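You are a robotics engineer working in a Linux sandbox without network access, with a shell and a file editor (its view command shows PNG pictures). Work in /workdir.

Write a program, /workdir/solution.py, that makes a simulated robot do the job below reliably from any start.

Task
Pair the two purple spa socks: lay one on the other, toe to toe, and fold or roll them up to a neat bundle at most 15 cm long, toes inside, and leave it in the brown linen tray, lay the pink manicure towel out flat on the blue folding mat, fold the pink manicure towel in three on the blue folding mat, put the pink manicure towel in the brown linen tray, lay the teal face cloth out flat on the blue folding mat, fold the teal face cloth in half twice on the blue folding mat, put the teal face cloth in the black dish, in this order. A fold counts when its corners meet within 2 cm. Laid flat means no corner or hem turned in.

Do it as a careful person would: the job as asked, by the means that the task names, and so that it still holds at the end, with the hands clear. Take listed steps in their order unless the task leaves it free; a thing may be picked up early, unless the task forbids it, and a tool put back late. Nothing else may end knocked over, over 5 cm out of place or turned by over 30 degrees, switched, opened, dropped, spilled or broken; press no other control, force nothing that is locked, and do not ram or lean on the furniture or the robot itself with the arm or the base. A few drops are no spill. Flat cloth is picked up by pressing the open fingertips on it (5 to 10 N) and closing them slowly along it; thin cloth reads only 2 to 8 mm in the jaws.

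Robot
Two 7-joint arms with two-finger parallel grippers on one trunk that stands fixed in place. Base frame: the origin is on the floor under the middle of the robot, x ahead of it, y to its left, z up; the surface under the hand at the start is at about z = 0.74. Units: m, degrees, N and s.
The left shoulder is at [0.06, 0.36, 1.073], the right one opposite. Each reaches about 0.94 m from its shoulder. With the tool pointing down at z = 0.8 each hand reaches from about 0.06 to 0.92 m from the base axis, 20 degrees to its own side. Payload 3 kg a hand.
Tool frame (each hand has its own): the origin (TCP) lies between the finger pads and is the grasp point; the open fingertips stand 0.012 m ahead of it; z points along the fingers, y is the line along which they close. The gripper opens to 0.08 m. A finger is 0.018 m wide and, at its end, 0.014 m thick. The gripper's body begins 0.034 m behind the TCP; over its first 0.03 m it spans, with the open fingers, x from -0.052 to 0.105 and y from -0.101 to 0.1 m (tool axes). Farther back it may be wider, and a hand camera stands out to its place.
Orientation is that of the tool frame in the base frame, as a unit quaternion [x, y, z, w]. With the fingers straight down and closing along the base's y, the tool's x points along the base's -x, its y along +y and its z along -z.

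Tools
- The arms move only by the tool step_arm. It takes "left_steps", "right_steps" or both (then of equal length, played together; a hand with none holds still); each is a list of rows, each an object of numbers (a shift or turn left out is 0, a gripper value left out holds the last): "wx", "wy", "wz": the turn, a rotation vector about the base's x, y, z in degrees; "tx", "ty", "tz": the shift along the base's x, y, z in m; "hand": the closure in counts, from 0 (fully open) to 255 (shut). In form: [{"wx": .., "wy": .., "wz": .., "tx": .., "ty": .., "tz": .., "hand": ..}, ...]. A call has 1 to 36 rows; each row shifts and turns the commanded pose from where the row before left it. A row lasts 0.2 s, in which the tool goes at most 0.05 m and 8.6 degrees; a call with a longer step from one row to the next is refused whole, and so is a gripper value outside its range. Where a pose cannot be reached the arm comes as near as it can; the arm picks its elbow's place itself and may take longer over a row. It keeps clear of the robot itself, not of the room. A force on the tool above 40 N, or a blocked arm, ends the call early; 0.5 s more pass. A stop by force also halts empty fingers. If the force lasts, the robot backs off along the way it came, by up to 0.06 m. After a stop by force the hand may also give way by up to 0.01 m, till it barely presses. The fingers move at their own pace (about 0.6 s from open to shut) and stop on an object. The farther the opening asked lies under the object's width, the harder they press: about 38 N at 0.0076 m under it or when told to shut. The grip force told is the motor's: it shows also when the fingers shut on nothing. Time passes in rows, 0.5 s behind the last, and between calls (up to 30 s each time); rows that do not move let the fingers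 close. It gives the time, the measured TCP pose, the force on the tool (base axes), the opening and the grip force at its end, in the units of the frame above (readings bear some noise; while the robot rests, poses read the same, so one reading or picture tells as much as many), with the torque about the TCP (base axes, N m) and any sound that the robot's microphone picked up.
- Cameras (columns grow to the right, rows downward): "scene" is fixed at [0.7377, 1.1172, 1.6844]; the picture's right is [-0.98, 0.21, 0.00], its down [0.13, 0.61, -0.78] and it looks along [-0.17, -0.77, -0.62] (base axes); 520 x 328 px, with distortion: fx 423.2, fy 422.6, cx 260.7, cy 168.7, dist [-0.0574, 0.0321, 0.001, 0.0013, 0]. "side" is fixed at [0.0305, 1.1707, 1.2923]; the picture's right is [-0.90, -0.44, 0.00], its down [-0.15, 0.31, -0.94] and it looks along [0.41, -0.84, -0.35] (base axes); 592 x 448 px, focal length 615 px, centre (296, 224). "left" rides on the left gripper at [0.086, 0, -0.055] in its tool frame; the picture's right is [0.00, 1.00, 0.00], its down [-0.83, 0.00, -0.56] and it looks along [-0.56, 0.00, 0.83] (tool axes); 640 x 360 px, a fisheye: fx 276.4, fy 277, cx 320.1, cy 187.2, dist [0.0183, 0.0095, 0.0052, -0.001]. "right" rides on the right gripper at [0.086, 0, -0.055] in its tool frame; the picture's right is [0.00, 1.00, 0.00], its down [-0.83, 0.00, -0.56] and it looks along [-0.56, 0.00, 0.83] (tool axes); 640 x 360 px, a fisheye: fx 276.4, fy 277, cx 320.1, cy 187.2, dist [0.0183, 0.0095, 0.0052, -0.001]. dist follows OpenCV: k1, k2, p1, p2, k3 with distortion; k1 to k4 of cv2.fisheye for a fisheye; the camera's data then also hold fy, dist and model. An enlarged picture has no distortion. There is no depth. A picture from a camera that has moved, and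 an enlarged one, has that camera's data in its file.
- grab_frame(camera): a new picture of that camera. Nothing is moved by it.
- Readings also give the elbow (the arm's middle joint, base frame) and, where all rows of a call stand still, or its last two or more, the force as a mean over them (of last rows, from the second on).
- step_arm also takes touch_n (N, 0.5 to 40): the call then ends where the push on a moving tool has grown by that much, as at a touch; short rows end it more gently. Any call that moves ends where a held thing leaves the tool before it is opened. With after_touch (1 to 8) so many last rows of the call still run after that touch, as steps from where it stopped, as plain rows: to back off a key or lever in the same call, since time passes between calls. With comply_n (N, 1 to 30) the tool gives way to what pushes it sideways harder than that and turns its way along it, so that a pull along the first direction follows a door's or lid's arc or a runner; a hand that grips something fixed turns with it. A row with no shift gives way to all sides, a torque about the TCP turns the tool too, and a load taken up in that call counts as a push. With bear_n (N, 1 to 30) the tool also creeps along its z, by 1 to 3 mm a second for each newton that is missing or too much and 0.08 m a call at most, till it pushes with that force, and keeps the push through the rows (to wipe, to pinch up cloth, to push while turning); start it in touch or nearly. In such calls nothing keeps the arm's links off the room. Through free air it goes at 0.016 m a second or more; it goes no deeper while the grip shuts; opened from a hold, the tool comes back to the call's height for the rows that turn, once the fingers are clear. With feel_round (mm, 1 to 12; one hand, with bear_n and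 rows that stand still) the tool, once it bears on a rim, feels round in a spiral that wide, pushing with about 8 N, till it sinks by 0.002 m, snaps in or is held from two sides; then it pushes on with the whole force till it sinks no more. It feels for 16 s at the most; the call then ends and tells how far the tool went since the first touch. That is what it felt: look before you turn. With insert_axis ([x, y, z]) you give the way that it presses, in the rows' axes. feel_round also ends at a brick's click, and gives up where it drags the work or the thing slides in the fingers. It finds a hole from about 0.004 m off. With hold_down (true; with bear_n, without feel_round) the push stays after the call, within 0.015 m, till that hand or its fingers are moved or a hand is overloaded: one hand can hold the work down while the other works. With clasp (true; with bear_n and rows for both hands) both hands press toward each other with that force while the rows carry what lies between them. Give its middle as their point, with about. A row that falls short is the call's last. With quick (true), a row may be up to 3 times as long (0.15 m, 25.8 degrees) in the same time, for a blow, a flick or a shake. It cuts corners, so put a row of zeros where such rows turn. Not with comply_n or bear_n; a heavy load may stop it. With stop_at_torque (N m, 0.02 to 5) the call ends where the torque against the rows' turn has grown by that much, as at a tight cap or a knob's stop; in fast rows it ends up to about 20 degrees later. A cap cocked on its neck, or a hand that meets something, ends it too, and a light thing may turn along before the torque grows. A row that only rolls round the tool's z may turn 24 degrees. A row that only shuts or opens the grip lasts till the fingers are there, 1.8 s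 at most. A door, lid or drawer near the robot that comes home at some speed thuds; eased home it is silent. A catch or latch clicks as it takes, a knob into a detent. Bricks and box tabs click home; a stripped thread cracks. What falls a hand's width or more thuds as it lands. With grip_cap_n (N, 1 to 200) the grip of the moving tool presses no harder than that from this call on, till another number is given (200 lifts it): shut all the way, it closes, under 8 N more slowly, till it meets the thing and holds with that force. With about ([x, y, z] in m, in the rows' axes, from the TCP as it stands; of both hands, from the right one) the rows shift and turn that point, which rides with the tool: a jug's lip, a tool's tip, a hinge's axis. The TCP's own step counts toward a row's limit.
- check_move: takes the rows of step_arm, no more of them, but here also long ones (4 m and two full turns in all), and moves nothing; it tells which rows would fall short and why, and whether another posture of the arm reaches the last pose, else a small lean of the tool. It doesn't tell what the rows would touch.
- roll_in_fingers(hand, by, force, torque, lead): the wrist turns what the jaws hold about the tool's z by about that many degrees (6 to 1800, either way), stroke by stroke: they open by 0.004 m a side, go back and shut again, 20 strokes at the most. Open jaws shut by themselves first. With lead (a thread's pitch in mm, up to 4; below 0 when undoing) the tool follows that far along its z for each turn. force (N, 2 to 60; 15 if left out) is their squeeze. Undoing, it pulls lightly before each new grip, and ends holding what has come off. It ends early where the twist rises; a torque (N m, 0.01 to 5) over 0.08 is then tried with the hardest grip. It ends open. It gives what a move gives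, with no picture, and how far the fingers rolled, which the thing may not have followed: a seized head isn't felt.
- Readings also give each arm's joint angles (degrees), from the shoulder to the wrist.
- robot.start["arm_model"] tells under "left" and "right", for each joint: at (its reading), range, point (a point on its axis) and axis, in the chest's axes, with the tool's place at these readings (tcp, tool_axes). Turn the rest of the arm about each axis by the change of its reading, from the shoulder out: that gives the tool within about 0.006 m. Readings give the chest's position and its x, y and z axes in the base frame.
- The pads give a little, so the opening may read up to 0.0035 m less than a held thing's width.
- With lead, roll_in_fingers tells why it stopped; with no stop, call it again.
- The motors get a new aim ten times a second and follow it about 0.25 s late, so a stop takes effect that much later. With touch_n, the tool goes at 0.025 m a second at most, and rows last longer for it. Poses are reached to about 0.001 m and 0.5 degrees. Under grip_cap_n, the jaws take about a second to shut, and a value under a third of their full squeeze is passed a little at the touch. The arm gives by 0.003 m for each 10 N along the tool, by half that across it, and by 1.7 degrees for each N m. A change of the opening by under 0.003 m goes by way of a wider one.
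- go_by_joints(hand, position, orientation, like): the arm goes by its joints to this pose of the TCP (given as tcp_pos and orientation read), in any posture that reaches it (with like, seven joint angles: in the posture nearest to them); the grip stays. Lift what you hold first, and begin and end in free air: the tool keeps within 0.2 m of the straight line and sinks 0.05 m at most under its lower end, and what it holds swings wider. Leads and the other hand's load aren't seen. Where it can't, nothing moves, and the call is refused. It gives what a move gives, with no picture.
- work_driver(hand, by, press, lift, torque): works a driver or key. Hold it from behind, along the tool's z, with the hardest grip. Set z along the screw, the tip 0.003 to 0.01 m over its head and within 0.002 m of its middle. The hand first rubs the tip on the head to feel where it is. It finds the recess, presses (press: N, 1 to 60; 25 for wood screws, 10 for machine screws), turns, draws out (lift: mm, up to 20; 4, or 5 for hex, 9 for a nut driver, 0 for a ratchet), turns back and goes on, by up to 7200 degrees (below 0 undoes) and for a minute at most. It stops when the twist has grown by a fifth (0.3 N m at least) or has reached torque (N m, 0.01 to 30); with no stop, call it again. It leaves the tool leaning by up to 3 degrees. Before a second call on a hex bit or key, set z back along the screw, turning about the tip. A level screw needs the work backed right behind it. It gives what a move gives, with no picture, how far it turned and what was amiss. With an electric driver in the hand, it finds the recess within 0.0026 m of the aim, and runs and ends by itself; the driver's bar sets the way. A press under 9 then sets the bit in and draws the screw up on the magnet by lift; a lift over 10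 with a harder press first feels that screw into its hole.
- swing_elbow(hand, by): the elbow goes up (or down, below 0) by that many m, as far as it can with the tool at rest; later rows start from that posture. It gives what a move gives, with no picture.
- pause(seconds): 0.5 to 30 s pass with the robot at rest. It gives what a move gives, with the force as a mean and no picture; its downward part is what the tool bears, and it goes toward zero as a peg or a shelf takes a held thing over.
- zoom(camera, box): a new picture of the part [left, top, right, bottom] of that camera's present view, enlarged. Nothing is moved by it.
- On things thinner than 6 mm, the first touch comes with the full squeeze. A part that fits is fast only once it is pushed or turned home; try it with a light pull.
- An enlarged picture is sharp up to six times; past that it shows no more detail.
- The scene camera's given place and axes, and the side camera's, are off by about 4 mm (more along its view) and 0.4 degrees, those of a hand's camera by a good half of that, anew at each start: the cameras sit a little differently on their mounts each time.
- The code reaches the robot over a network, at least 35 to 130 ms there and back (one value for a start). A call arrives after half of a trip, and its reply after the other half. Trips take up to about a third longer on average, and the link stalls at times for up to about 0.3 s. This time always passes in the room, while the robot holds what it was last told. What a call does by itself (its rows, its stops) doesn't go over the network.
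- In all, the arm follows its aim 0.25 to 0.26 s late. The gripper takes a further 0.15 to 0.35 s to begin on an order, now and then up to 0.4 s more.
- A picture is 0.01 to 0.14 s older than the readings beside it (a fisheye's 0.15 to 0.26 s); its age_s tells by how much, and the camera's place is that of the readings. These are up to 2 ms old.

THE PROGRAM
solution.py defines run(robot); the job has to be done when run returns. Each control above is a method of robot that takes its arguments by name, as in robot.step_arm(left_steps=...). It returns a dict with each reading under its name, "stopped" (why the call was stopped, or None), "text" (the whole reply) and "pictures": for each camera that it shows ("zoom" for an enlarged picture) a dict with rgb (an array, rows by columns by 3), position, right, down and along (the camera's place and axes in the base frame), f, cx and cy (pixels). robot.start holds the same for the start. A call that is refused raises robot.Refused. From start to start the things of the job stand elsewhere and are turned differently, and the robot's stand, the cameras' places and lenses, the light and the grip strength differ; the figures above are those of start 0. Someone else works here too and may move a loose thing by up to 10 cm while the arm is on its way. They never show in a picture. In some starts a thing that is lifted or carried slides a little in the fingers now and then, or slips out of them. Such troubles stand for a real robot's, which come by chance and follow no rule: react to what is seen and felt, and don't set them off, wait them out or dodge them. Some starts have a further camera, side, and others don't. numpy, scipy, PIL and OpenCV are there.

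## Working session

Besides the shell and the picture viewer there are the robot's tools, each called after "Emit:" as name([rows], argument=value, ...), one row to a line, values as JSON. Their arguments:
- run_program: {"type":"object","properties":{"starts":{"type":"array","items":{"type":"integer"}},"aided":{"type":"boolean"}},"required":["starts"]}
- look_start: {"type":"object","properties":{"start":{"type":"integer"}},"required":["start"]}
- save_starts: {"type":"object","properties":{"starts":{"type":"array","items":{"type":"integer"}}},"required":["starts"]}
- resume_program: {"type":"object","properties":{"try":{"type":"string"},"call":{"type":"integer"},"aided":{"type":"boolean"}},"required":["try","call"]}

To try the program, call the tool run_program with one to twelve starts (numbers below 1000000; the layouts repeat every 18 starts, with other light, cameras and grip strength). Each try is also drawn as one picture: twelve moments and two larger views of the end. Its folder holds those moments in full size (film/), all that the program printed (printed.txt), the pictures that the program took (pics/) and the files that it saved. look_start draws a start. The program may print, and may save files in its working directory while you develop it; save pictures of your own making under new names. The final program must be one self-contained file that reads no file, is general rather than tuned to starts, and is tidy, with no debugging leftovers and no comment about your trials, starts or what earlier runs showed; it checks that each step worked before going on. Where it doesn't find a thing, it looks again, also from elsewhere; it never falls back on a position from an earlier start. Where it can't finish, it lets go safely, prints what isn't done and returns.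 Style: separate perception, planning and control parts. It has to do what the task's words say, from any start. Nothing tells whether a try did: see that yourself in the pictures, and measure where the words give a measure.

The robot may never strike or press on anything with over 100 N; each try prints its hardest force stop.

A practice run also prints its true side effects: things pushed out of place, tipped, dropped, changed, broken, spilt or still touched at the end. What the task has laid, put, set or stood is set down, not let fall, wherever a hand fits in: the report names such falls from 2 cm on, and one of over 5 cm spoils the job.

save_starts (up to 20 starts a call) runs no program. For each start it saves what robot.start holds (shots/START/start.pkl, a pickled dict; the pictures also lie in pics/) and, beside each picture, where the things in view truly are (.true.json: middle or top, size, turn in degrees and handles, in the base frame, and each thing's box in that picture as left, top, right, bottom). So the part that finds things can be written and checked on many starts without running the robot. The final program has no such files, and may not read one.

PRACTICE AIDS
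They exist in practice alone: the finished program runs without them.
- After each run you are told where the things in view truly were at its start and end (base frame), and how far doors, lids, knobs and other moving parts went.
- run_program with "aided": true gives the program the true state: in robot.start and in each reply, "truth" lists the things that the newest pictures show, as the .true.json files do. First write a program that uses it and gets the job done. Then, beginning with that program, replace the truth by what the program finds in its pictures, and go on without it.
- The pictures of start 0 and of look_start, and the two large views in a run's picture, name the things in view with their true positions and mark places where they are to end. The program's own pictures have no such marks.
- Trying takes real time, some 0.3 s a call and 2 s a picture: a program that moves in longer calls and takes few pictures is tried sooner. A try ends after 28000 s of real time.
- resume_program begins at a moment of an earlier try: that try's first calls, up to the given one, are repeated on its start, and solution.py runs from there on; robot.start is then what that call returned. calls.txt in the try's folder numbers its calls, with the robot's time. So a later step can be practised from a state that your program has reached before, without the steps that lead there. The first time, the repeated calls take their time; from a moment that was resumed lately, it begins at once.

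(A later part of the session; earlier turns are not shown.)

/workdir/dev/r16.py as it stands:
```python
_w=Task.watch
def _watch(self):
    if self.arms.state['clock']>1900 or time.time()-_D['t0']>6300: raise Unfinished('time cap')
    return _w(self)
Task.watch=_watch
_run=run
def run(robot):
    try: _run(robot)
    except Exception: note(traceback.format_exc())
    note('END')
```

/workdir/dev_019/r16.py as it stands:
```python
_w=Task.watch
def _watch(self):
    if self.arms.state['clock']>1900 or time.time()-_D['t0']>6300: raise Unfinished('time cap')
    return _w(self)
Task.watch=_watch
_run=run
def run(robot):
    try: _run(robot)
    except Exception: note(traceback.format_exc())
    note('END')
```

View /workdir/v/a.png

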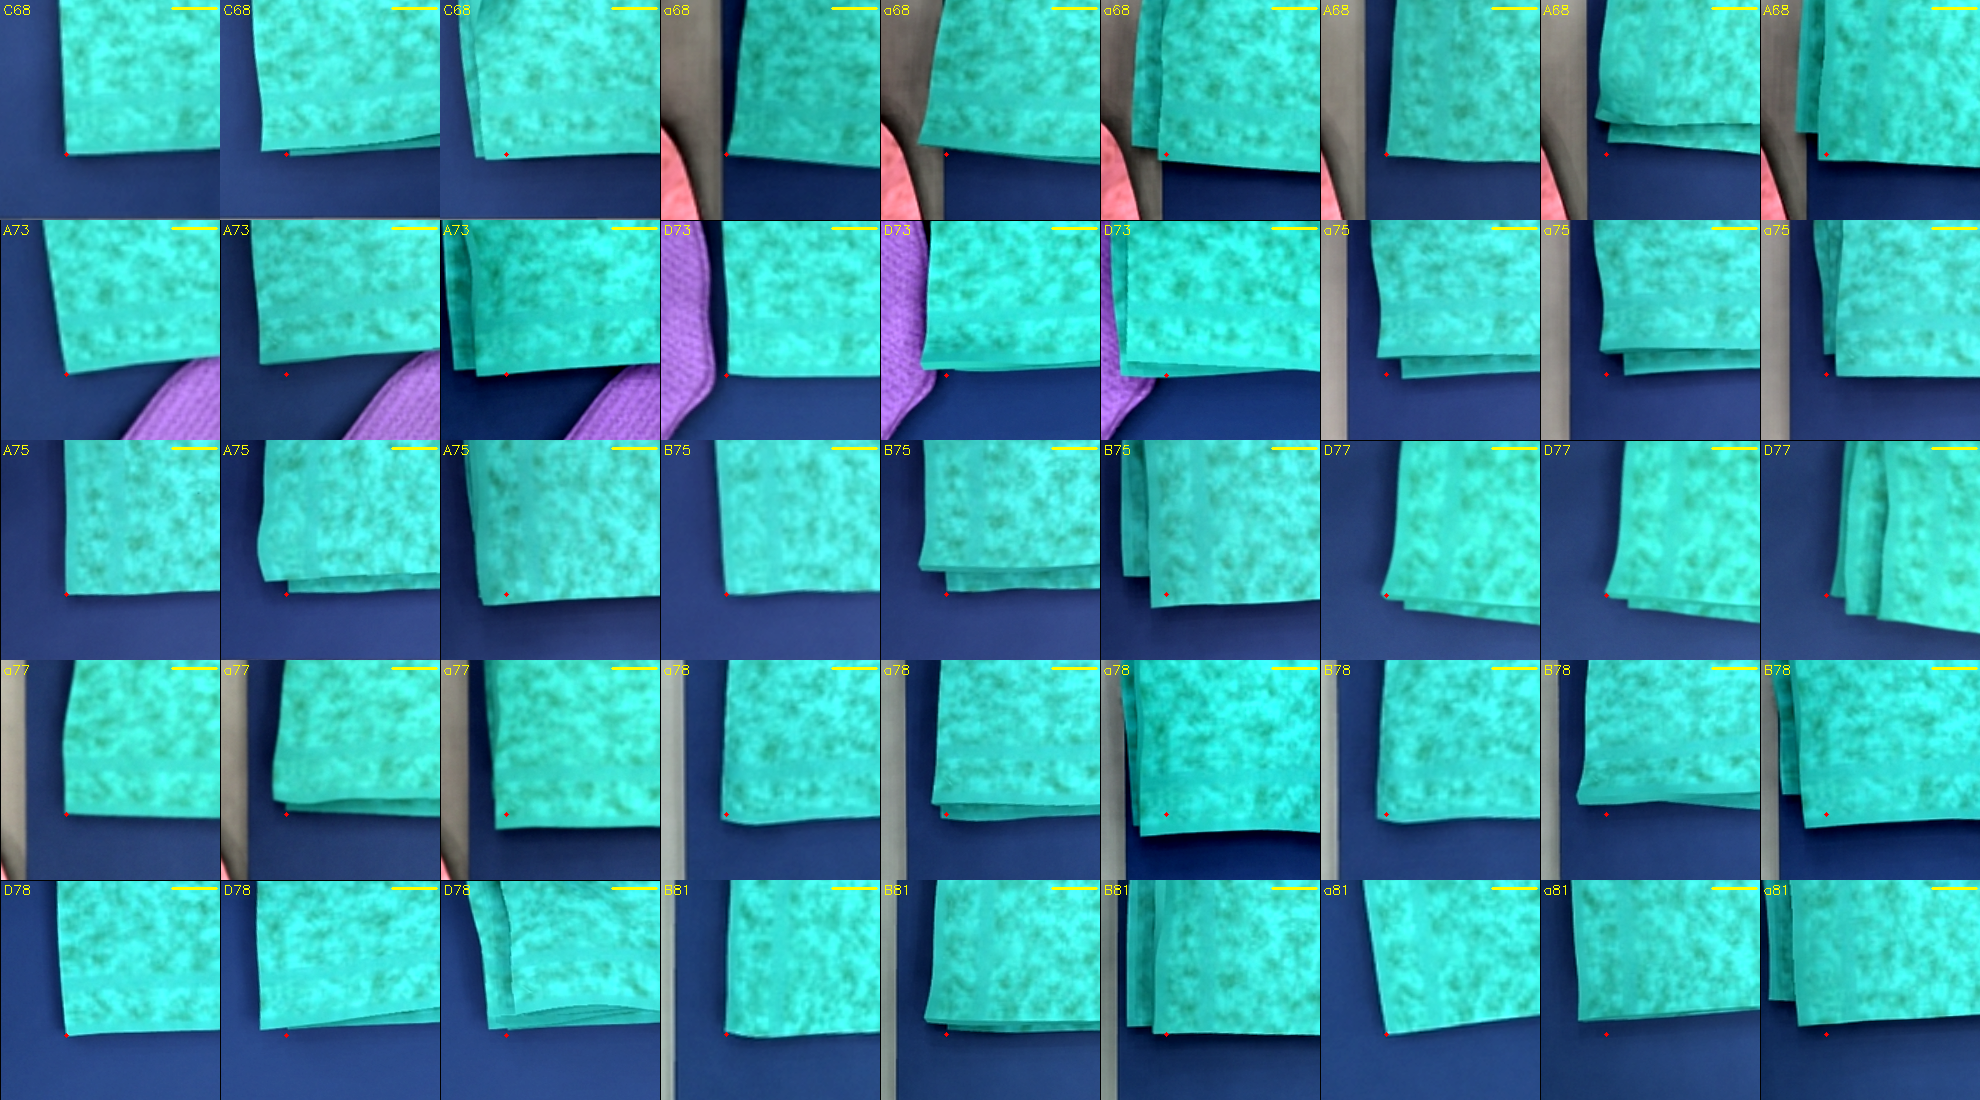

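```bash
cd /workdir/dev; wc -l p*.py devlib.py r16.py r17.py; cat p0_head.py; cat devlib.py; cat build.sh
```

```text
    74 p0_head.py
   619 p1_perception.py
   505 p2_planning.py
   363 p3_control.py
   478 p4_job.py
    57 devlib.py
    10 r16.py
    42 r17.py
  2148 total
"""Pairs and bundles two socks, and flattens, folds and stows a towel and a face cloth.

The file has four parts: perception (pictures to shapes on the table), planning (shapes to
grips and paths), control (grips and paths to robot calls) and the job that ties them together.
Lengths are in metres and angles in degrees, in the base frame.
"""
from contextlib import suppress
from dataclasses import dataclass, replace
from functools import cached_property
from itertools import combinations

import cv2
import numpy as np
from scipy.spatial.transform import Rotation

cv2.setNumThreads(1)

HANDS = ("left", "right")
SIDE = {"left": 1.0, "right": -1.0}
OTHER = {"left": "right", "right": "left"}
SHOULDER = {"left": np.array([0.06, 0.36, 1.073]), "right": np.array([0.06, -0.36, 1.073])}
X, Y = np.array([1.0, 0.0]), np.array([0.0, 1.0])
TABLE_Z = 0.74
MAT_Z = 0.743
FINGERTIP = 0.012           # how far the fingertips stand ahead of the TCP
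FINGER_THICKNESS = 0.014
FULL_OPENING = 0.08
CAMERA_IN_TOOL = np.array([0.086, 0.0, -0.055])
CAMERA_AXES_IN_TOOL = np.array([[0.0, 1.0, 0.0], [-0.8274, 0.0, -0.5617], [-0.5617, 0.0, 0.8274]])


def unit(v):
    v = np.asarray(v, float)
    return v / (np.linalg.norm(v) + 1e-12)


def dist(a, b):
    return float(np.linalg.norm(np.asarray(a, float) - np.asarray(b, float)))


def scatter(points):
    """The greatest distance between two of these points."""
    points = np.asarray(points)
    return float(np.linalg.norm(points[:, None] - points[None], axis=2).max())


def heading(v):
    return float(np.degrees(np.arctan2(v[1], v[0])))


def direction(angle):
    return np.array([np.cos(np.radians(angle)), np.sin(np.radians(angle))])


def perp(v):
    return np.array([-v[1], v[0]])


def turned(v, angle):
    return v * np.cos(np.radians(angle)) + perp(v) * np.sin(np.radians(angle))


def cross(a, b):
    return a[..., 0] * b[..., 1] - a[..., 1] * b[..., 0]


def wrap(angle, middle=0.0, period=360.0):
    return (angle - middle + period / 2) % period - period / 2 + middle


def at(xy, z):
    return np.array([xy[0], xy[1], z], float)


import os, time, pickle, traceback
_D={'n':0,'arms':None,'t0':time.time()}
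def note(*a):
    ar=_D['arms']
    with open('log.txt','a') as f:
        print('[%.0f|%.0fs]'%(ar.state['clock'] if ar else 0,time.time()-_D['t0']),*a,file=f)
def keep(tag,rgb):
    _D['n']+=1; cv2.imwrite('m%03d_%s.png'%(_D['n'],tag),np.ascontiguousarray(rgb[...,::-1])); note('pic',_D['n'],tag)
def dump(tag,obj):
    _D['d']=_D.get('d',0)+1; _D['lastd']=_D['d']
    pickle.dump(obj,open('d%03d_%s.pkl'%(_D['d'],tag),'wb'))
def startno():
    import re
    return int(re.findall(r'start(\d+)',os.getcwd())[-1])
def spy(cam,P,rad,tag=None):
    ar=_D['arms']; P=np.array(P,float)
    if cam not in _D: _D[cam]=ar.robot.grab_frame(camera=cam)['pictures'][cam]
    c=_D[cam]; u,v=project(c,P); a=c['f']*rad/dist(P,c['position']); H,W=c['rgb'].shape[:2]
    try: keep(tag or cam,ar.robot.zoom(camera=cam,box=[int(max(0,u-a)),int(max(0,v-a)),int(min(W,u+a)),int(min(H,v+a))])['pictures']['zoom']['rgb'])
    except Exception as e: note('spy failed',e)
def truth(name):
    return [t for t in (_D['arms'].state.get('truth') or []) if name in t['name']]
np.set_printoptions(precision=4,suppress=True,linewidth=200)
def heat(h,lo,hi):
    im=cv2.applyColorMap(np.uint8(np.clip((np.nan_to_num(h,nan=lo)-lo)/(hi-lo),0,1)*255),cv2.COLORMAP_TURBO)[...,::-1].copy(); im[np.isnan(h)]=0; return im
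def draw_cloth(cloth,corners=(),marks=()):
    im=cloth.rgb.copy(); g=cloth.shape.grid
    for c in corners:
        p=tuple(int(v) for v in g.to_cell(c.point)); cv2.circle(im,p,3,(255,255,0),1)
        cv2.putText(im,'%d/%d/%d'%(100*c.likeness,c.angle,1000*(c.height-MAT_Z)),(p[0]-25,p[1]-6),0,0.42,(255,255,255),1)
    for m in marks: cv2.circle(im,tuple(int(v) for v in g.to_cell(m[:2])),7,(0,255,0),2)
    h=cv2.resize(heat(cloth.heights,0.74,0.78),None,fx=1/3,fy=1/3,interpolation=cv2.INTER_AREA); im[:h.shape[0],:h.shape[1]][h.any(2)]=h[h.any(2)]
    return im
def ticket():
    import fcntl
    with open('/workdir/dev/ticket','r+') as f:
        fcntl.flock(f,fcntl.LOCK_EX); n=int(f.read() or 0); f.seek(0); f.write(str(n+1)); return n
V={}
def trace(arms):
    with open('trace.txt','a') as f:
        print('%.1f'%arms.state['clock'],*['%s %s lean %.2f %s'%(h[0],arms.pose(h).as_vector().round(2).tolist(),arms.elbow_lean(h),[round(j) for j in arms.state[h+'_joint angles']]) for h in HANDS],file=f)
def true_corners(thing):
    return [np.array(t['corners']) for t in (_D.get('truth') or []) if t['name'][:12]==thing.name[:12] and 'corners' in t]
def report(thing,cloths):
    c=cloths[0]; im=draw_cloth(c); T=true_corners(thing)
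    if not T and 'truth' in _D['arms'].robot.start:
        _D['truth']=_D['arms'].robot.grab_frame(camera=nearer_hand(c.shape.centre+Y*0.22)).get('truth'); T=true_corners(thing); note('truth by wide')
    for k,C in enumerate(T):
        for i,p in enumerate(C):
            q=c.eye[:2]+(p[:2]-c.eye[:2])*(c.eye[2]-c.z)/(c.eye[2]-p[2]); cv2.circle(im,tuple(int(v) for v in c.shape.grid.to_cell(q)),3,[(255,255,0),(255,0,0),(0,0,255),(255,255,255)][i if len(T)==1 else 3*k],-1)
    keep(thing.colour+'_'+_D.pop('tag','look'),im); _D['T']=T; note('dump',_D['lastd'])
    note('TRUE',thing.colour,[C.round(4).tolist() for C in T])
def tag(t): _D['tag']=t
def spread_of(C):
    C=np.array(C)[:,:2]; return round(float(np.linalg.norm(C[:,None]-C[None],axis=2).max()),4)


#!/bin/bash
cd /workdir/dev; cat p0_head.py devlib.py p1_perception.py p2_planning.py p3_control.py $(ls p4_job.py 2>/dev/null) "$@" > ../solution.py; python3 -m py_compile ../solution.py && date
```

```bash
cd /workdir/dev; cat p4_job.py
```

```text
# ======================================================================== the job

LONGEST_BUNDLE = 0.148
CORNERS_MEET = 0.019


class Task:
    """What the parts of the job share: the arms, the eyes and getting hold of cloth."""

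    def __init__(self, arms, eyes, thing, steps):
        self.arms, self.eyes, self.thing = arms, eyes, thing
        self.steps, self.steps_done = steps, 0
        self.chance = np.random.default_rng(0)
        self.cloths = []
        self.found_moved = False

    def watch(self):
        self.cloths = self.eyes.watch(self.thing)
        return self.cloths[0]

    def choose(self, grips, onward=lambda hand, grip, pose: []):
        """The grips and poses, by hand, with which the arms get to one or two grips and on from there, or None."""
        for shared, poses in pair_options(*grips) if len(grips) == 2 else single_options(*grips):
            paths = self.arms.route(hover(poses))
            for hand, pose in poses.items():
                paths[hand] += [pose, pinched(shared, poses)[hand]] + onward(hand, shared[hand], pose)
            if self.arms.can_follow(paths):
                return shared, poses
        note("no option", [grip.point for grip in grips])  # DEV
        return None

    def approach(self, grips, poses):
        """Bring the open fingers down to these grips, unless the cloth was moved meanwhile."""
        if not all(can_reach(hand, pose) and clears_wall(pose, self.eyes.mat) for hand, pose in poses.items()):
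            note("out of reach", {h: (p.as_vector(), stretch(h, p)) for h, p in poses.items()})  # DEV
            return False
        if not self.arms.travel(hover(poses), opening={hand: grip.opening for hand, grip in grips.items()}, settle=1):
            return False
        points = np.vstack([cloth.surface for cloth in self.cloths])
        shift = self.eyes.shift_of(next(iter(poses)), self.thing, points)
        self.found_moved = shift.any() and not self.found_moved
        if self.found_moved:
            self.eyes.expect(self.thing, points[:, :2] + shift, 0.07)
        return not self.found_moved and self.arms.move(poses)

    def take(self, grips, poses, force=7.0, thinnest=0.0):
        """Pinch at these grips; True if every hand has hold of at least that much cloth."""
        if not self.approach(grips, poses):
            return False
        if self.arms.pinch(grips, force) and all(self.arms.opening(hand) > thinnest for hand in grips):
            return True
        self.arms.let_go(list(grips), max(grip.opening for grip in grips.values()))
        return False

    def take_one(self, hand, grip, turn=0.0, **options):
        return self.take({hand: grip}, {hand: grip.pose_for(hand, turn)}, **options)

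    def rub(self, pulls, turn, force):
        """Press the fingertips on the cloth at some grips and draw each along by its pull; False if out of reach."""
        def drawn(_, grip, pose):
            return [replace(pose.shifted(at(pulls[grip], 0)), yaw=pose.yaw + turn)]

        choice = self.choose(list(pulls), drawn)
        if choice:
            grips = choice[0]
            if self.approach(*choice) and self.arms.press(grips, force):
                note("rub", {h: (self.arms.position(h), self.arms.push(h), pulls[g]) for h, g in grips.items()}, round(turn, 1))  # DEV
                self.arms.move({hand: drawn(hand, grip, self.arms.pose(hand)) for hand, grip in grips.items()},
                               0.04, settle=1, bear_n=force)
                note("rubbed", {h: (self.arms.position(h), self.arms.state[h + "_wrist_force"]) for h in grips})  # DEV
            self.arms.lift(grips)
        return bool(choice)

    def container_shift(self, hand, container, shape):
        """How far the container under a hand has been moved since it was seen."""
        return self.eyes.shift_of(hand, container, np.c_[shape.points, np.full(len(shape.points), container.z)])


class SockTask(Task):
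    """Pairs the socks where they lie, folds them up and puts the bundle in the tray."""

    HAND = "left"

    def __init__(self, arms, eyes):
        super().__init__(arms, eyes, SOCKS, ("pair the two purple spa socks", "fold the socks up to a bundle",
                                             "leave the bundle in the brown linen tray"))

    def perform(self):
        for _ in range(3):
            self.steps_done = 0
            pair = self.pair_up()
            self.steps_done = 1
            if self.fold_toes_in(pair) and self.fold_up(pair):
                self.steps_done = 2
                if self.stow(-pair.leg):
                    self.steps_done = 3
                    return
            self.eyes.locate(SOCKS)
        raise Unfinished("the socks did not stay in a bundle")

    def pair_up(self):
        """Move one sock onto the other, first its cuff and then its toe; returns the lower sock."""
        base = None
        for _ in range(16):
            tag("pairing")  # DEV
            self.watch()
            shapes = [cloth.shape for cloth in self.cloths]
            socks = [sock for sock in map(fit_sock, shapes) if sock]
            note("socks", [(round(c.shape.area, 4), round(c.level(50), 4)) for c in self.cloths], len(socks))  # DEV
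            if len(socks) == 2 and socks[0].lies_like(socks[1]):
                top, base = sorted(socks, key=lambda sock: sock.heel @ socks[0].heel_side)
                self.move_end(top.cuff, top.leg, top.toe, base.cuff + base.leg * 0.008, base.leg, base, 0.045)
                continue
            if base is None or not covers(shapes, base):
                base = socks[0] if socks else None
            loose = part_beside(shapes, base) if base else None
            note("loose", loose and loose.area)  # DEV
            if base and len(shapes) == 1 and (loose is None or loose.area < 0.12 * base.shape.area):
                return base
            if loose is not None and len(shapes) == 1:
                toe, foot = loose_end(loose, base.cuff)
                if abs(dist(toe, base.cuff) - dist(base.toe, base.cuff)) < 0.06 and dist(toe, base.toe) > 0.05:
                    self.move_end(toe, foot if foot @ base.foot > 0.5 else base.foot, base.cuff,
                                  base.toe + base.foot * 0.008, base.foot, base, 0.052)
                    continue
            self.lay_out(loose or shapes[-1], base)
            self.eyes.locate(SOCKS)
        raise Unfinished("the socks could not be laid on one another")

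    def move_end(self, tip, outward, anchor, goal, goal_outward, base, opening):
        """Lay one end of the upper sock on that of the lower one."""
        grip, turn = Grip.at_edge(tip, outward, TABLE_Z + LAYER, opening), turn_between(outward, goal_outward)
        if self.take_one(self.HAND, grip, turn):
            start = self.arms.pose(self.HAND)
            end = Pose(at(goal - goal_outward * dist(tip, grip.point), TABLE_Z + FINGERTIP + 0.011), start.yaw + turn)
            if self.arms.carry({self.HAND: sock_swing(self.HAND, start, end, anchor, base.heel_side)}, 0.16):
                self.arms.smooth_off([self.HAND], goal_outward, opening + 0.005)

    def lay_out(self, shape, base):
        """Pick a sock up by an end and lay it stretched out beside the other one. Of one that lies
        doubled, the top layer alone is taken, at either end."""
        sock, mat = fit_sock(shape), self.eyes.mat
        is_doubled = shape.length < 0.25 and any(shape is cloth.shape for cloth in self.cloths)
        away_from = base.heel if base and not is_doubled else shape.middle + self.chance.normal(0, 0.04, 2)
        tip, outward = (sock.toe, sock.foot) if sock else loose_end(shape, away_from)
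        hand = "left" if tip[1] > mat.centre[1] - mat.length / 2 else "right"
        end, way, foot = sock_lane(hand, mat, base, [cloth.shape for cloth in self.cloths])
        if sock and base and sock.bend != base.bend:
            foot = -foot
        cloth = min(self.cloths, key=lambda c: np.linalg.norm(c.shape.outline - tip, axis=1).min())
        height = max(cloth.height_near(tip - outward * 0.03), TABLE_Z + LAYER)
        grip = top_grip(cloth, tip - outward * 0.045, outward) if is_doubled else Grip.at_edge(tip, outward, height, 0.055)
        turn = turn_between(outward, foot)
        note("lay out", is_doubled, tip, outward, end, way, turn)  # DEV
        if self.take_one(hand, grip, turn, force=2.5 if is_doubled else 7.0):
            start = self.arms.pose(hand)
            path = [Pose(stop, start.yaw + turn) for stop in trail(end, way, 0.30, TABLE_Z)]
            path = [within_reach(hand, pose) for pose in [start.at_height(1.05)] + path]
            if self.arms.carry({hand: path[:2]}, 0.2, settle=3) and self.arms.carry({hand: path[2:]}, 0.15):
                self.arms.slip_off([hand], way)
            self.eyes.expect(SOCKS, [end, end - way * 0.35], 0.2)

    def fold_over(self, grip, target, way, top, thinnest):
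        """Pinch one end of the pair and fold it over to a target, where that end points that way."""
        turn = turn_between(grip.outward, -way)
        if self.take_one(self.HAND, grip, turn, thinnest=thinnest):
            start = self.arms.pose(self.HAND)
            end = Pose(at(target, top + FINGERTIP + 0.004), start.yaw + turn)
            if self.arms.carry({self.HAND: fold_arc(self.HAND, start, end)}, 0.14):
                self.arms.sweep_off([self.HAND], way)

    def fold_toes_in(self, pair):
        """Fold both feet over the heels onto the legs."""
        for _ in range(4):
            grip = Grip.at_edge(pair.toe, pair.foot, TABLE_Z + 2 * LAYER, 0.062, 6.0)
            self.fold_over(grip, pair.heel + pair.leg * (dist(grip.point, pair.heel) - 0.03), pair.leg, TABLE_Z + 0.01, 0.0)
            tag("half")  # DEV
            shape = self.watch().shape
            note("half", shape.length, shape.width)  # DEV
            if len(self.cloths) == 1 and shape.length < 0.26 and shape.width < 0.14:
                return True
            pair = fit_sock(shape)
            if pair is None or len(self.cloths) > 1:
                break
        return False

    def fold_up(self, pair):
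        """Fold the heels over onto the cuffs, which covers the toes."""
        for thinnest in (0.0062, 0.0062, 0.0, 0.0):
            cloth = self.cloths[0]
            heel, cuff = ends_along(cloth, pair.leg)
            grip, target = Grip.at_edge(heel, -pair.leg, TABLE_Z + 0.015, 0.065, 6.0), cuff - pair.leg * 0.035
            self.fold_over(grip, target, pair.leg, max(cloth.height_near(target), TABLE_Z + 0.012) + 0.012, thinnest)
            tag("bundle")  # DEV
            self.watch()
            if self.is_bundle():
                return True
            if self.cloths[0].shape.length < 0.19:
                break
        return False

    def is_bundle(self):
        cloth = self.cloths[0]
        note("bundle", len(self.cloths), cloth.shape.length, cloth.shape.width, cloth.shape.diameter, cloth.level(50), cloth.level(95))  # DEV
        return len(self.cloths) == 1 and cloth.shape.length <= LONGEST_BUNDLE

    def stow(self, spine):
        """Carry the bundle, whose last fold faces the way spine, into the tray."""
        for _ in range(6):
            tray = self.eyes.locate(TRAY)
            note("clearance", tray.clearance(self.cloths[0].surface[:, :2]).min())  # DEV
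            if tray.contains(self.cloths[0]):
                return True
            spine = turned(spine, self.carry_bundle(tray, spine))
            tag("moved")  # DEV
            self.watch()
            if not self.is_bundle():
                break
        return False

    def carry_bundle(self, tray, spine):
        """Bring the bundle to the tray, or nearer to it if no hand reaches both; returns by how much it was turned."""
        arms, cloth, way = self.arms, self.cloths[0], tray.side_towards(-Y)[0]
        grip = bundle_grip(cloth, spine)
        hand, goal, to_tray = bundle_route(grip, tray, self.eyes.mat)
        turn = turn_between(spine, way)
        if not self.take_one(hand, grip, turn, thinnest=0.0075):
            return 0.0
        start = arms.pose(hand).at_height(TABLE_Z + (0.12 if to_tray else 0.10))
        place = goal + turned(start.xy - cloth.shape.centre, turn) * 0.6
        above = Pose(at(place - way * 0.035, start.position[2]), start.yaw + turn)
        self.eyes.expect(SOCKS, [place, start.xy], 0.13)
        if arms.carry({hand: [within_reach(hand, start.towards(above, share)) for share in (0, 0.5, 1)]}, 0.16, settle=1):
            spy("scene", arms.position(hand) - [0, 0, 0.04], 0.13, "carried")  # DEV
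            if to_tray:
                place = place + self.container_shift(hand, TRAY, tray)
            self.eyes.expect(SOCKS, [place], 0.13)
            if arms.carry({hand: bundle_landing(hand, above.moved_to(place, FLOOR_Z + FINGERTIP + 0.014), way)}, 0.08):
                note("down", arms.push(hand), goal)  # DEV
                arms.let_go([hand], 0.07)
        return turn

    def still_holds(self):
        self.watch()
        return self.is_bundle() and self.eyes.locate(TRAY).contains(self.cloths[0])


class LinenTask(Task):
    """Lays a cloth out flat on the mat, folds it and tows it into a container."""

    def __init__(self, arms, eyes, thing, folds, tow):
        super().__init__(arms, eyes, thing, ("lay the %s out flat" % thing.name, "fold the " + thing.name,
                                             "put the %s in the %s" % (thing.name, tow.container.name)))
        self.folds, self.tow = folds, tow
        self.weave = None
        self.spreads_in_a_row = None

    def perform(self):
        for _ in range(9):
            self.steps_done = 0
            self.weave = Weave(self.lay_flat())
            self.steps_done = 1
            if all(self.fold(fold) for fold in self.folds):
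                self.steps_done = 2
                if self.stow():
                    self.steps_done = 3
                    return
        raise Unfinished("the %s did not stay folded" % self.thing.name)

    def lay_flat(self):
        """Work on the cloth till it lies flat and square on the mat, and return it as it is seen then."""
        linen, mat = self.thing, self.eyes.mat
        place, laid_way, shares = place_on_mat(mat, linen), None, []
        self.spreads_in_a_row = 1
        for _ in range(40):
            cloth = self.watch()
            outline = cloth.outline
            shares.append(cloth.shape.area / linen.area)
            if is_flat(cloth, linen) and lies_square(cloth.shape, linen, mat):
                off = place - outline.middle
                note("off place", off, mat.clearance(outline.corners).min())  # DEV
                if mat.clearance(outline.corners).min() > 0.002:
                    return cloth
                way = mat.side_towards(off - 0.6 * mat.axis * (off @ mat.axis))[0]
                if self.stroke(outline, way, off @ way):
                    continue
            elif laid_way is not None and shares[-1] > 0.86 and outline.stray < 0.03 and cloth.ridge < 0.0125:
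                way, laid_way = -laid_way, None
                if self.stroke(outline, way, 0.035):
                    continue
            is_stuck = len(shares) > 2 and shares[-1] < 0.8 and shares[-1] < min(shares[-3:-1]) + 0.04
            laid_way = self.open_up(cloth, place, is_stuck and self.spreads_in_a_row > 1)
        raise Unfinished("the %s would not lie flat" % linen.name)

    def stroke(self, outline, way, by):
        """Press on the hem that faces that way and draw it outward, which smooths the cloth and moves it."""
        tag("stroked")  # DEV
        self.eyes.expect(self.thing, np.vstack([outline.corners, outline.corners + way * by]))
        return self.rub(hem_pulls(outline, way, by), 0.0, 3.0)

    def open_up(self, cloth, place, afresh):
        """Spread the cloth by a hem if one shows, or else unfurl it; returns the way it was spread."""
        corners, share = find_corners(cloth), cloth.shape.area / self.thing.area
        folded = share < 0.55 and cloth.outline.stray < 0.012
        least = 0.5 if share < 0.48 and self.spreads_in_a_row else 0.04
        hems = [] if afresh or folded else [hem for hem in rate_hems(cloth.shape, corners, self.thing) if hem[0] > least]
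        for _, a, b in sorted(hems, key=lambda hem: -hem[0] * self.chance.uniform(0.8, 1.2))[:3]:
            choice = self.choose(hem_grips(cloth, a, b))
            if choice:
                tag("spread")  # DEV
                self.spreads_in_a_row += 1
                return self.spread(*choice, place) if self.take(*choice) else None
        tag("unfurled")  # DEV
        if folded or not corners or self.chance.random() < 0.25 * afresh:
            tag("plucked")  # DEV
            self.unfurl(top_grip(cloth, cloth.shape.middle, direction(self.chance.uniform(0, 360))), place, 2.5)
        else:
            corner = max(corners, key=lambda c: rate_corner(c) + 0.2 * self.chance.random())
            grip = corner_grip(cloth, corner, -corner.inward, 0.06)
            self.unfurl(replace(grip, point=grip.point + corner.inward * self.chance.uniform(0.012, 0.025)), place, 7.0)
        self.spreads_in_a_row = 0
        return None

    def unfurl(self, grip, place, force):
        """Lift the cloth by one point so that it falls open, and trail it across the mat."""
        hand = "left" if grip.point[1] > -0.1 or (grip.point[0] < 0.6 and grip.point[1] > -0.2) else "right"
        way, hang = -SIDE[hand] * Y, self.thing.diagonal - 0.06
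        turn = np.clip(turn_between(grip.outward, way) + self.chance.uniform(-30, 30), -140, 140)
        if self.take_one(hand, grip, turn, force=force):
            start = self.arms.pose(hand)
            stops = trail(place + way * min(hang / 2 - 0.02, 0.16), way, hang, MAT_Z)
            path = [within_reach(hand, pose) for pose in [start.at_height(1.02)] + [Pose(stop, start.yaw + turn) for stop in stops]]
            self.eyes.expect(self.thing, self.eyes.mat.box, 0.03)
            if self.arms.carry({hand: path[:2]}, 0.24, settle=1) and self.arms.carry({hand: path[2:]}, 0.2):
                self.arms.slip_off([hand], way)

    def spread(self, grips, poses, place):
        """Lift the hem that both hands hold, stretch it and lay the cloth down behind it."""
        arms, yaw = self.arms, poses["left"].yaw
        side = np.sign(perp(direction(yaw)) @ grips["left"].outward)
        middle = at(0.15 * (poses["left"].xy + poses["right"].xy) + 0.7 * (place + X * 0.04), 0.94)
        yaw += np.clip(-90 - yaw, -30, 30)
        self.eyes.expect(self.thing, self.eyes.mat.box, 0.03)
        raised = [hover({hand: arms.pose(hand) for hand in HANDS}), hand_pair(middle, arms.span() - 0.004, yaw)]
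        if not arms.carry(by_hand(raised), 0.24):
            return None
        arms.pull_taut(self.thing.length - 0.005)
        options = list(laying_options(self.thing, place, middle, yaw, arms.span(), side, grips["left"].opening))
        way, swing, laying = next((option for option in options if arms.can_follow(by_hand(option[1] + option[2]))), options[-1])
        note("laying", round(arms.span(), 3), round(yaw), way.round())  # DEV
        if not (arms.carry(by_hand(swing), 0.24, settle=1) and arms.carry(by_hand(laying), 0.16)):
            return None
        arms.slip_off(HANDS, way)
        return way

    def fold(self, fold):
        """Make one fold; True if its corners meet."""
        for _ in range(4):
            before = self.cloths[0].outline
            self.turn_flap(before, fold)
            tag("fold")  # DEV
            after = self.watch().outline
            if after.stray > before.stray + 0.012 or abs(after.sides.sum() - before.sides.sum()) > 0.04:
                return self.adjust_flap(before, fold)
        return False

    def turn_flap(self, outline, fold):
        moves = fold.moves(outline)

        def arc(hand, grip, start):
            lean = outward_lean(start.yaw, dist(*moves.values())) if len(moves) == 2 else 0.0
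            return fold_arc(hand, start, Pose(at(moves[grip], MAT_Z + fold.top + FINGERTIP), start.yaw, lean))

        choice = self.choose(list(moves), arc)
        if choice and self.take(*choice, thinnest=0.0032 * fold.layers):
            grips = choice[0]
            if self.arms.carry({hand: arc(hand, grip, self.arms.pose(hand)) for hand, grip in grips.items()}, 0.12):
                self.arms.sweep_off(list(grips), -next(iter(moves)).outward)

    def adjust_flap(self, before, fold):
        """Draw a flap that has just been laid to where it belongs; True if its corners meet then."""
        goals = fold.goals(before)
        for nudges_left in (3, 2, 1, 0):
            cloth = self.cloths[0]
            misfit = fold.misfit(before, cloth.outline)
            ends = self.weave.flap_ends(cloth, fold.way, 1 / fold.layers, goals)
            note("FLAP", self.folds.index(fold), None if ends is None else (fold.errors(ends, goals, cloth.outline) * 1000).round().tolist(), "gap %.4f" % (-1 if ends is None else fold.gap(fold.errors(ends, goals, cloth.outline))), "misfit %.4f" % misfit, (Outline(cloth.outline.facing(fold.way), 0).sides - fold.sides_after(before)).round(4), "stray %.4f top %.4f %.4f" % (cloth.outline.stray, cloth.level(50), cloth.level(97)), None if ends is None else ((ends - goals) @ -fold.way * 1000).round())  # DEV
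            if ends is None:    # the hem may be turned in: smooth it out
                ends = goals + fold.way * 0.02
            errors = fold.errors(ends, goals, cloth.outline)
            mendable = fold.mendable(errors)
            is_worth_it = np.linalg.norm(mendable, axis=1).max() > 0.007 * fold.layers and fold.gap(errors - mendable) < CORNERS_MEET
            if not is_worth_it or misfit > 0.05 or not nudges_left or not self.rub(*fold.nudges(ends, mendable), 4.0):
                break
            tag("nudged")  # DEV
            self.watch()
        return fold.gap(errors) < CORNERS_MEET and misfit < 0.022

    def stow(self):
        """Bring the folded cloth into its container; True if it lies there still folded."""
        folded, turn = self.cloths[0].outline, 0.0
        for _ in range(5):
            container = self.eyes.locate(self.tow.container)
            note("clearance", container.clearance(self.cloths[0].outline.corners).min())  # DEV
            if container.contains(self.cloths[0]):
                return True
            turn += self.tow_in(container, turned(self.tow.lead, turn))
            tag("stowed")  # DEV
            self.watch()
            spy("scene", at(self.cloths[0].outline.middle, 0.76), 0.17, "stowed_s")  # DEV
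            if not self.is_still_folded(folded, turn):
                break
        return False

    def is_still_folded(self, folded, turn):
        """Whether the cloth, turned by that much, has kept its outline, and its layers meet at the last flap's corners."""
        cloth, fold = self.cloths[0], self.folds[-1]
        now, then = Outline(cloth.outline.facing(turned(fold.way, turn)), 0), Outline(folded.facing(fold.way), 0)
        ends = self.weave.flap_ends(cloth, fold.way, 1 / fold.layers, now.corners[[3, 2]])
        note("STOWED turn %d" % turn, ((now.sides - then.sides) * 1000).round(), "stray %.4f" % cloth.outline.stray, None if ends is None else ((ends - now.corners[[3, 2]]) @ np.c_[turned(-fold.way, turn), perp(turned(fold.way, turn))] * 1000).round().tolist(), "top %.4f %.4f" % (cloth.level(50), cloth.level(97)), None if ends is None else [round(1000 * scatter([end] + cloth.tips_at(now.corners[k], now.outward_at(k)))) for end, k in zip(ends, (3, 2))])  # DEV
        if ends is None or max(np.abs(now.sides - then.sides).max(), cloth.outline.stray) > 0.018:
            return False
        return all(scatter([end] + cloth.tips_at(now.corners[k], now.outward_at(k))) < CORNERS_MEET + 0.002
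                   for end, k in zip(ends, (3, 2) if fold.layers == 1 else (3,)))

    def tow_in(self, container, lead):
        """Tow the cloth into the container by the end that faces lead; returns by how much it was turned."""
        arms, hand, tow, outline = self.arms, "right", self.tow, self.cloths[0].outline
        goal, way, stops = tow.berth(container, self.eyes.mat)
        if container.clearance(outline.middle) > 0:
            lead = way = way if (goal - outline.middle) @ way > -0.01 else -way
            stops = []
        grip = tow.grip(outline, lead)
        turn = turn_between(grip.outward, way)
        if not self.take_one(hand, grip, turn, force=tow.force, thinnest=0.007):
            return 0.0
        start = arms.pose(hand)
        if V.get("spy"): spy("side" if "side" in arms.robot.start["pictures"] else "scene", arms.position(hand), 0.1, "pinched")  # DEV
        self.eyes.expect(self.thing, [outline.middle, goal], 0.17)
        if arms.carry({hand: tow.approach(hand, start, grip.outward, stops)}, 0.1, settle=1):
            spy("scene", arms.position(hand) - [0, -0.05, 0.04], 0.2, "carried")  # DEV
            if stops:
                goal = goal + self.container_shift(hand, tow.container, container)
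            self.eyes.expect(self.thing, [goal], self.thing.length / 2 - 0.01)
            if arms.carry({hand: tow.landing(hand, goal + way * dist(grip.point, outline.middle), way, start.yaw + turn)}, 0.1):
                note("release", arms.position(hand), arms.push(hand), arms.opening(hand))  # DEV
                arms.slip_off([hand], way, 0.023, FULL_OPENING, 0.004)
        return arms.pose(hand).yaw - start.yaw


def do_job(arms, eyes, socks, linens):
    """Do the parts of the job in their order. The linen can be done without the socks, but
    a cloth that is left on the mat is in the way of the next one."""
    eyes.find_mat()
    try:
        socks.perform()
    except Unfinished as trouble:
        print("Left the socks:", trouble)
    for linen in linens:
        linen.perform()
    if socks.steps_done == len(socks.steps) and not socks.still_holds():
        socks.steps_done = 1


def run(robot):
    arms = Arms(robot)
    eyes = Eyes(robot, arms)
    socks = SockTask(arms, eyes)
    linens = [LinenTask(arms, eyes, TOWEL, TOWEL_FOLDS, TOWEL_TOW),
              LinenTask(arms, eyes, FACE_CLOTH, FACE_CLOTH_FOLDS, FACE_CLOTH_TOW)]
    try:
        do_job(arms, eyes, socks, linens)
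    except (Unfinished, robot.Refused) as trouble:
        print("Stopped:", trouble)
    finally:
        arms.finish()
        left = [step for task in [socks] + linens for step in task.steps[task.steps_done:]]
        print("Not done: " + "; ".join(left) + "." if left else "The job is done.")
```

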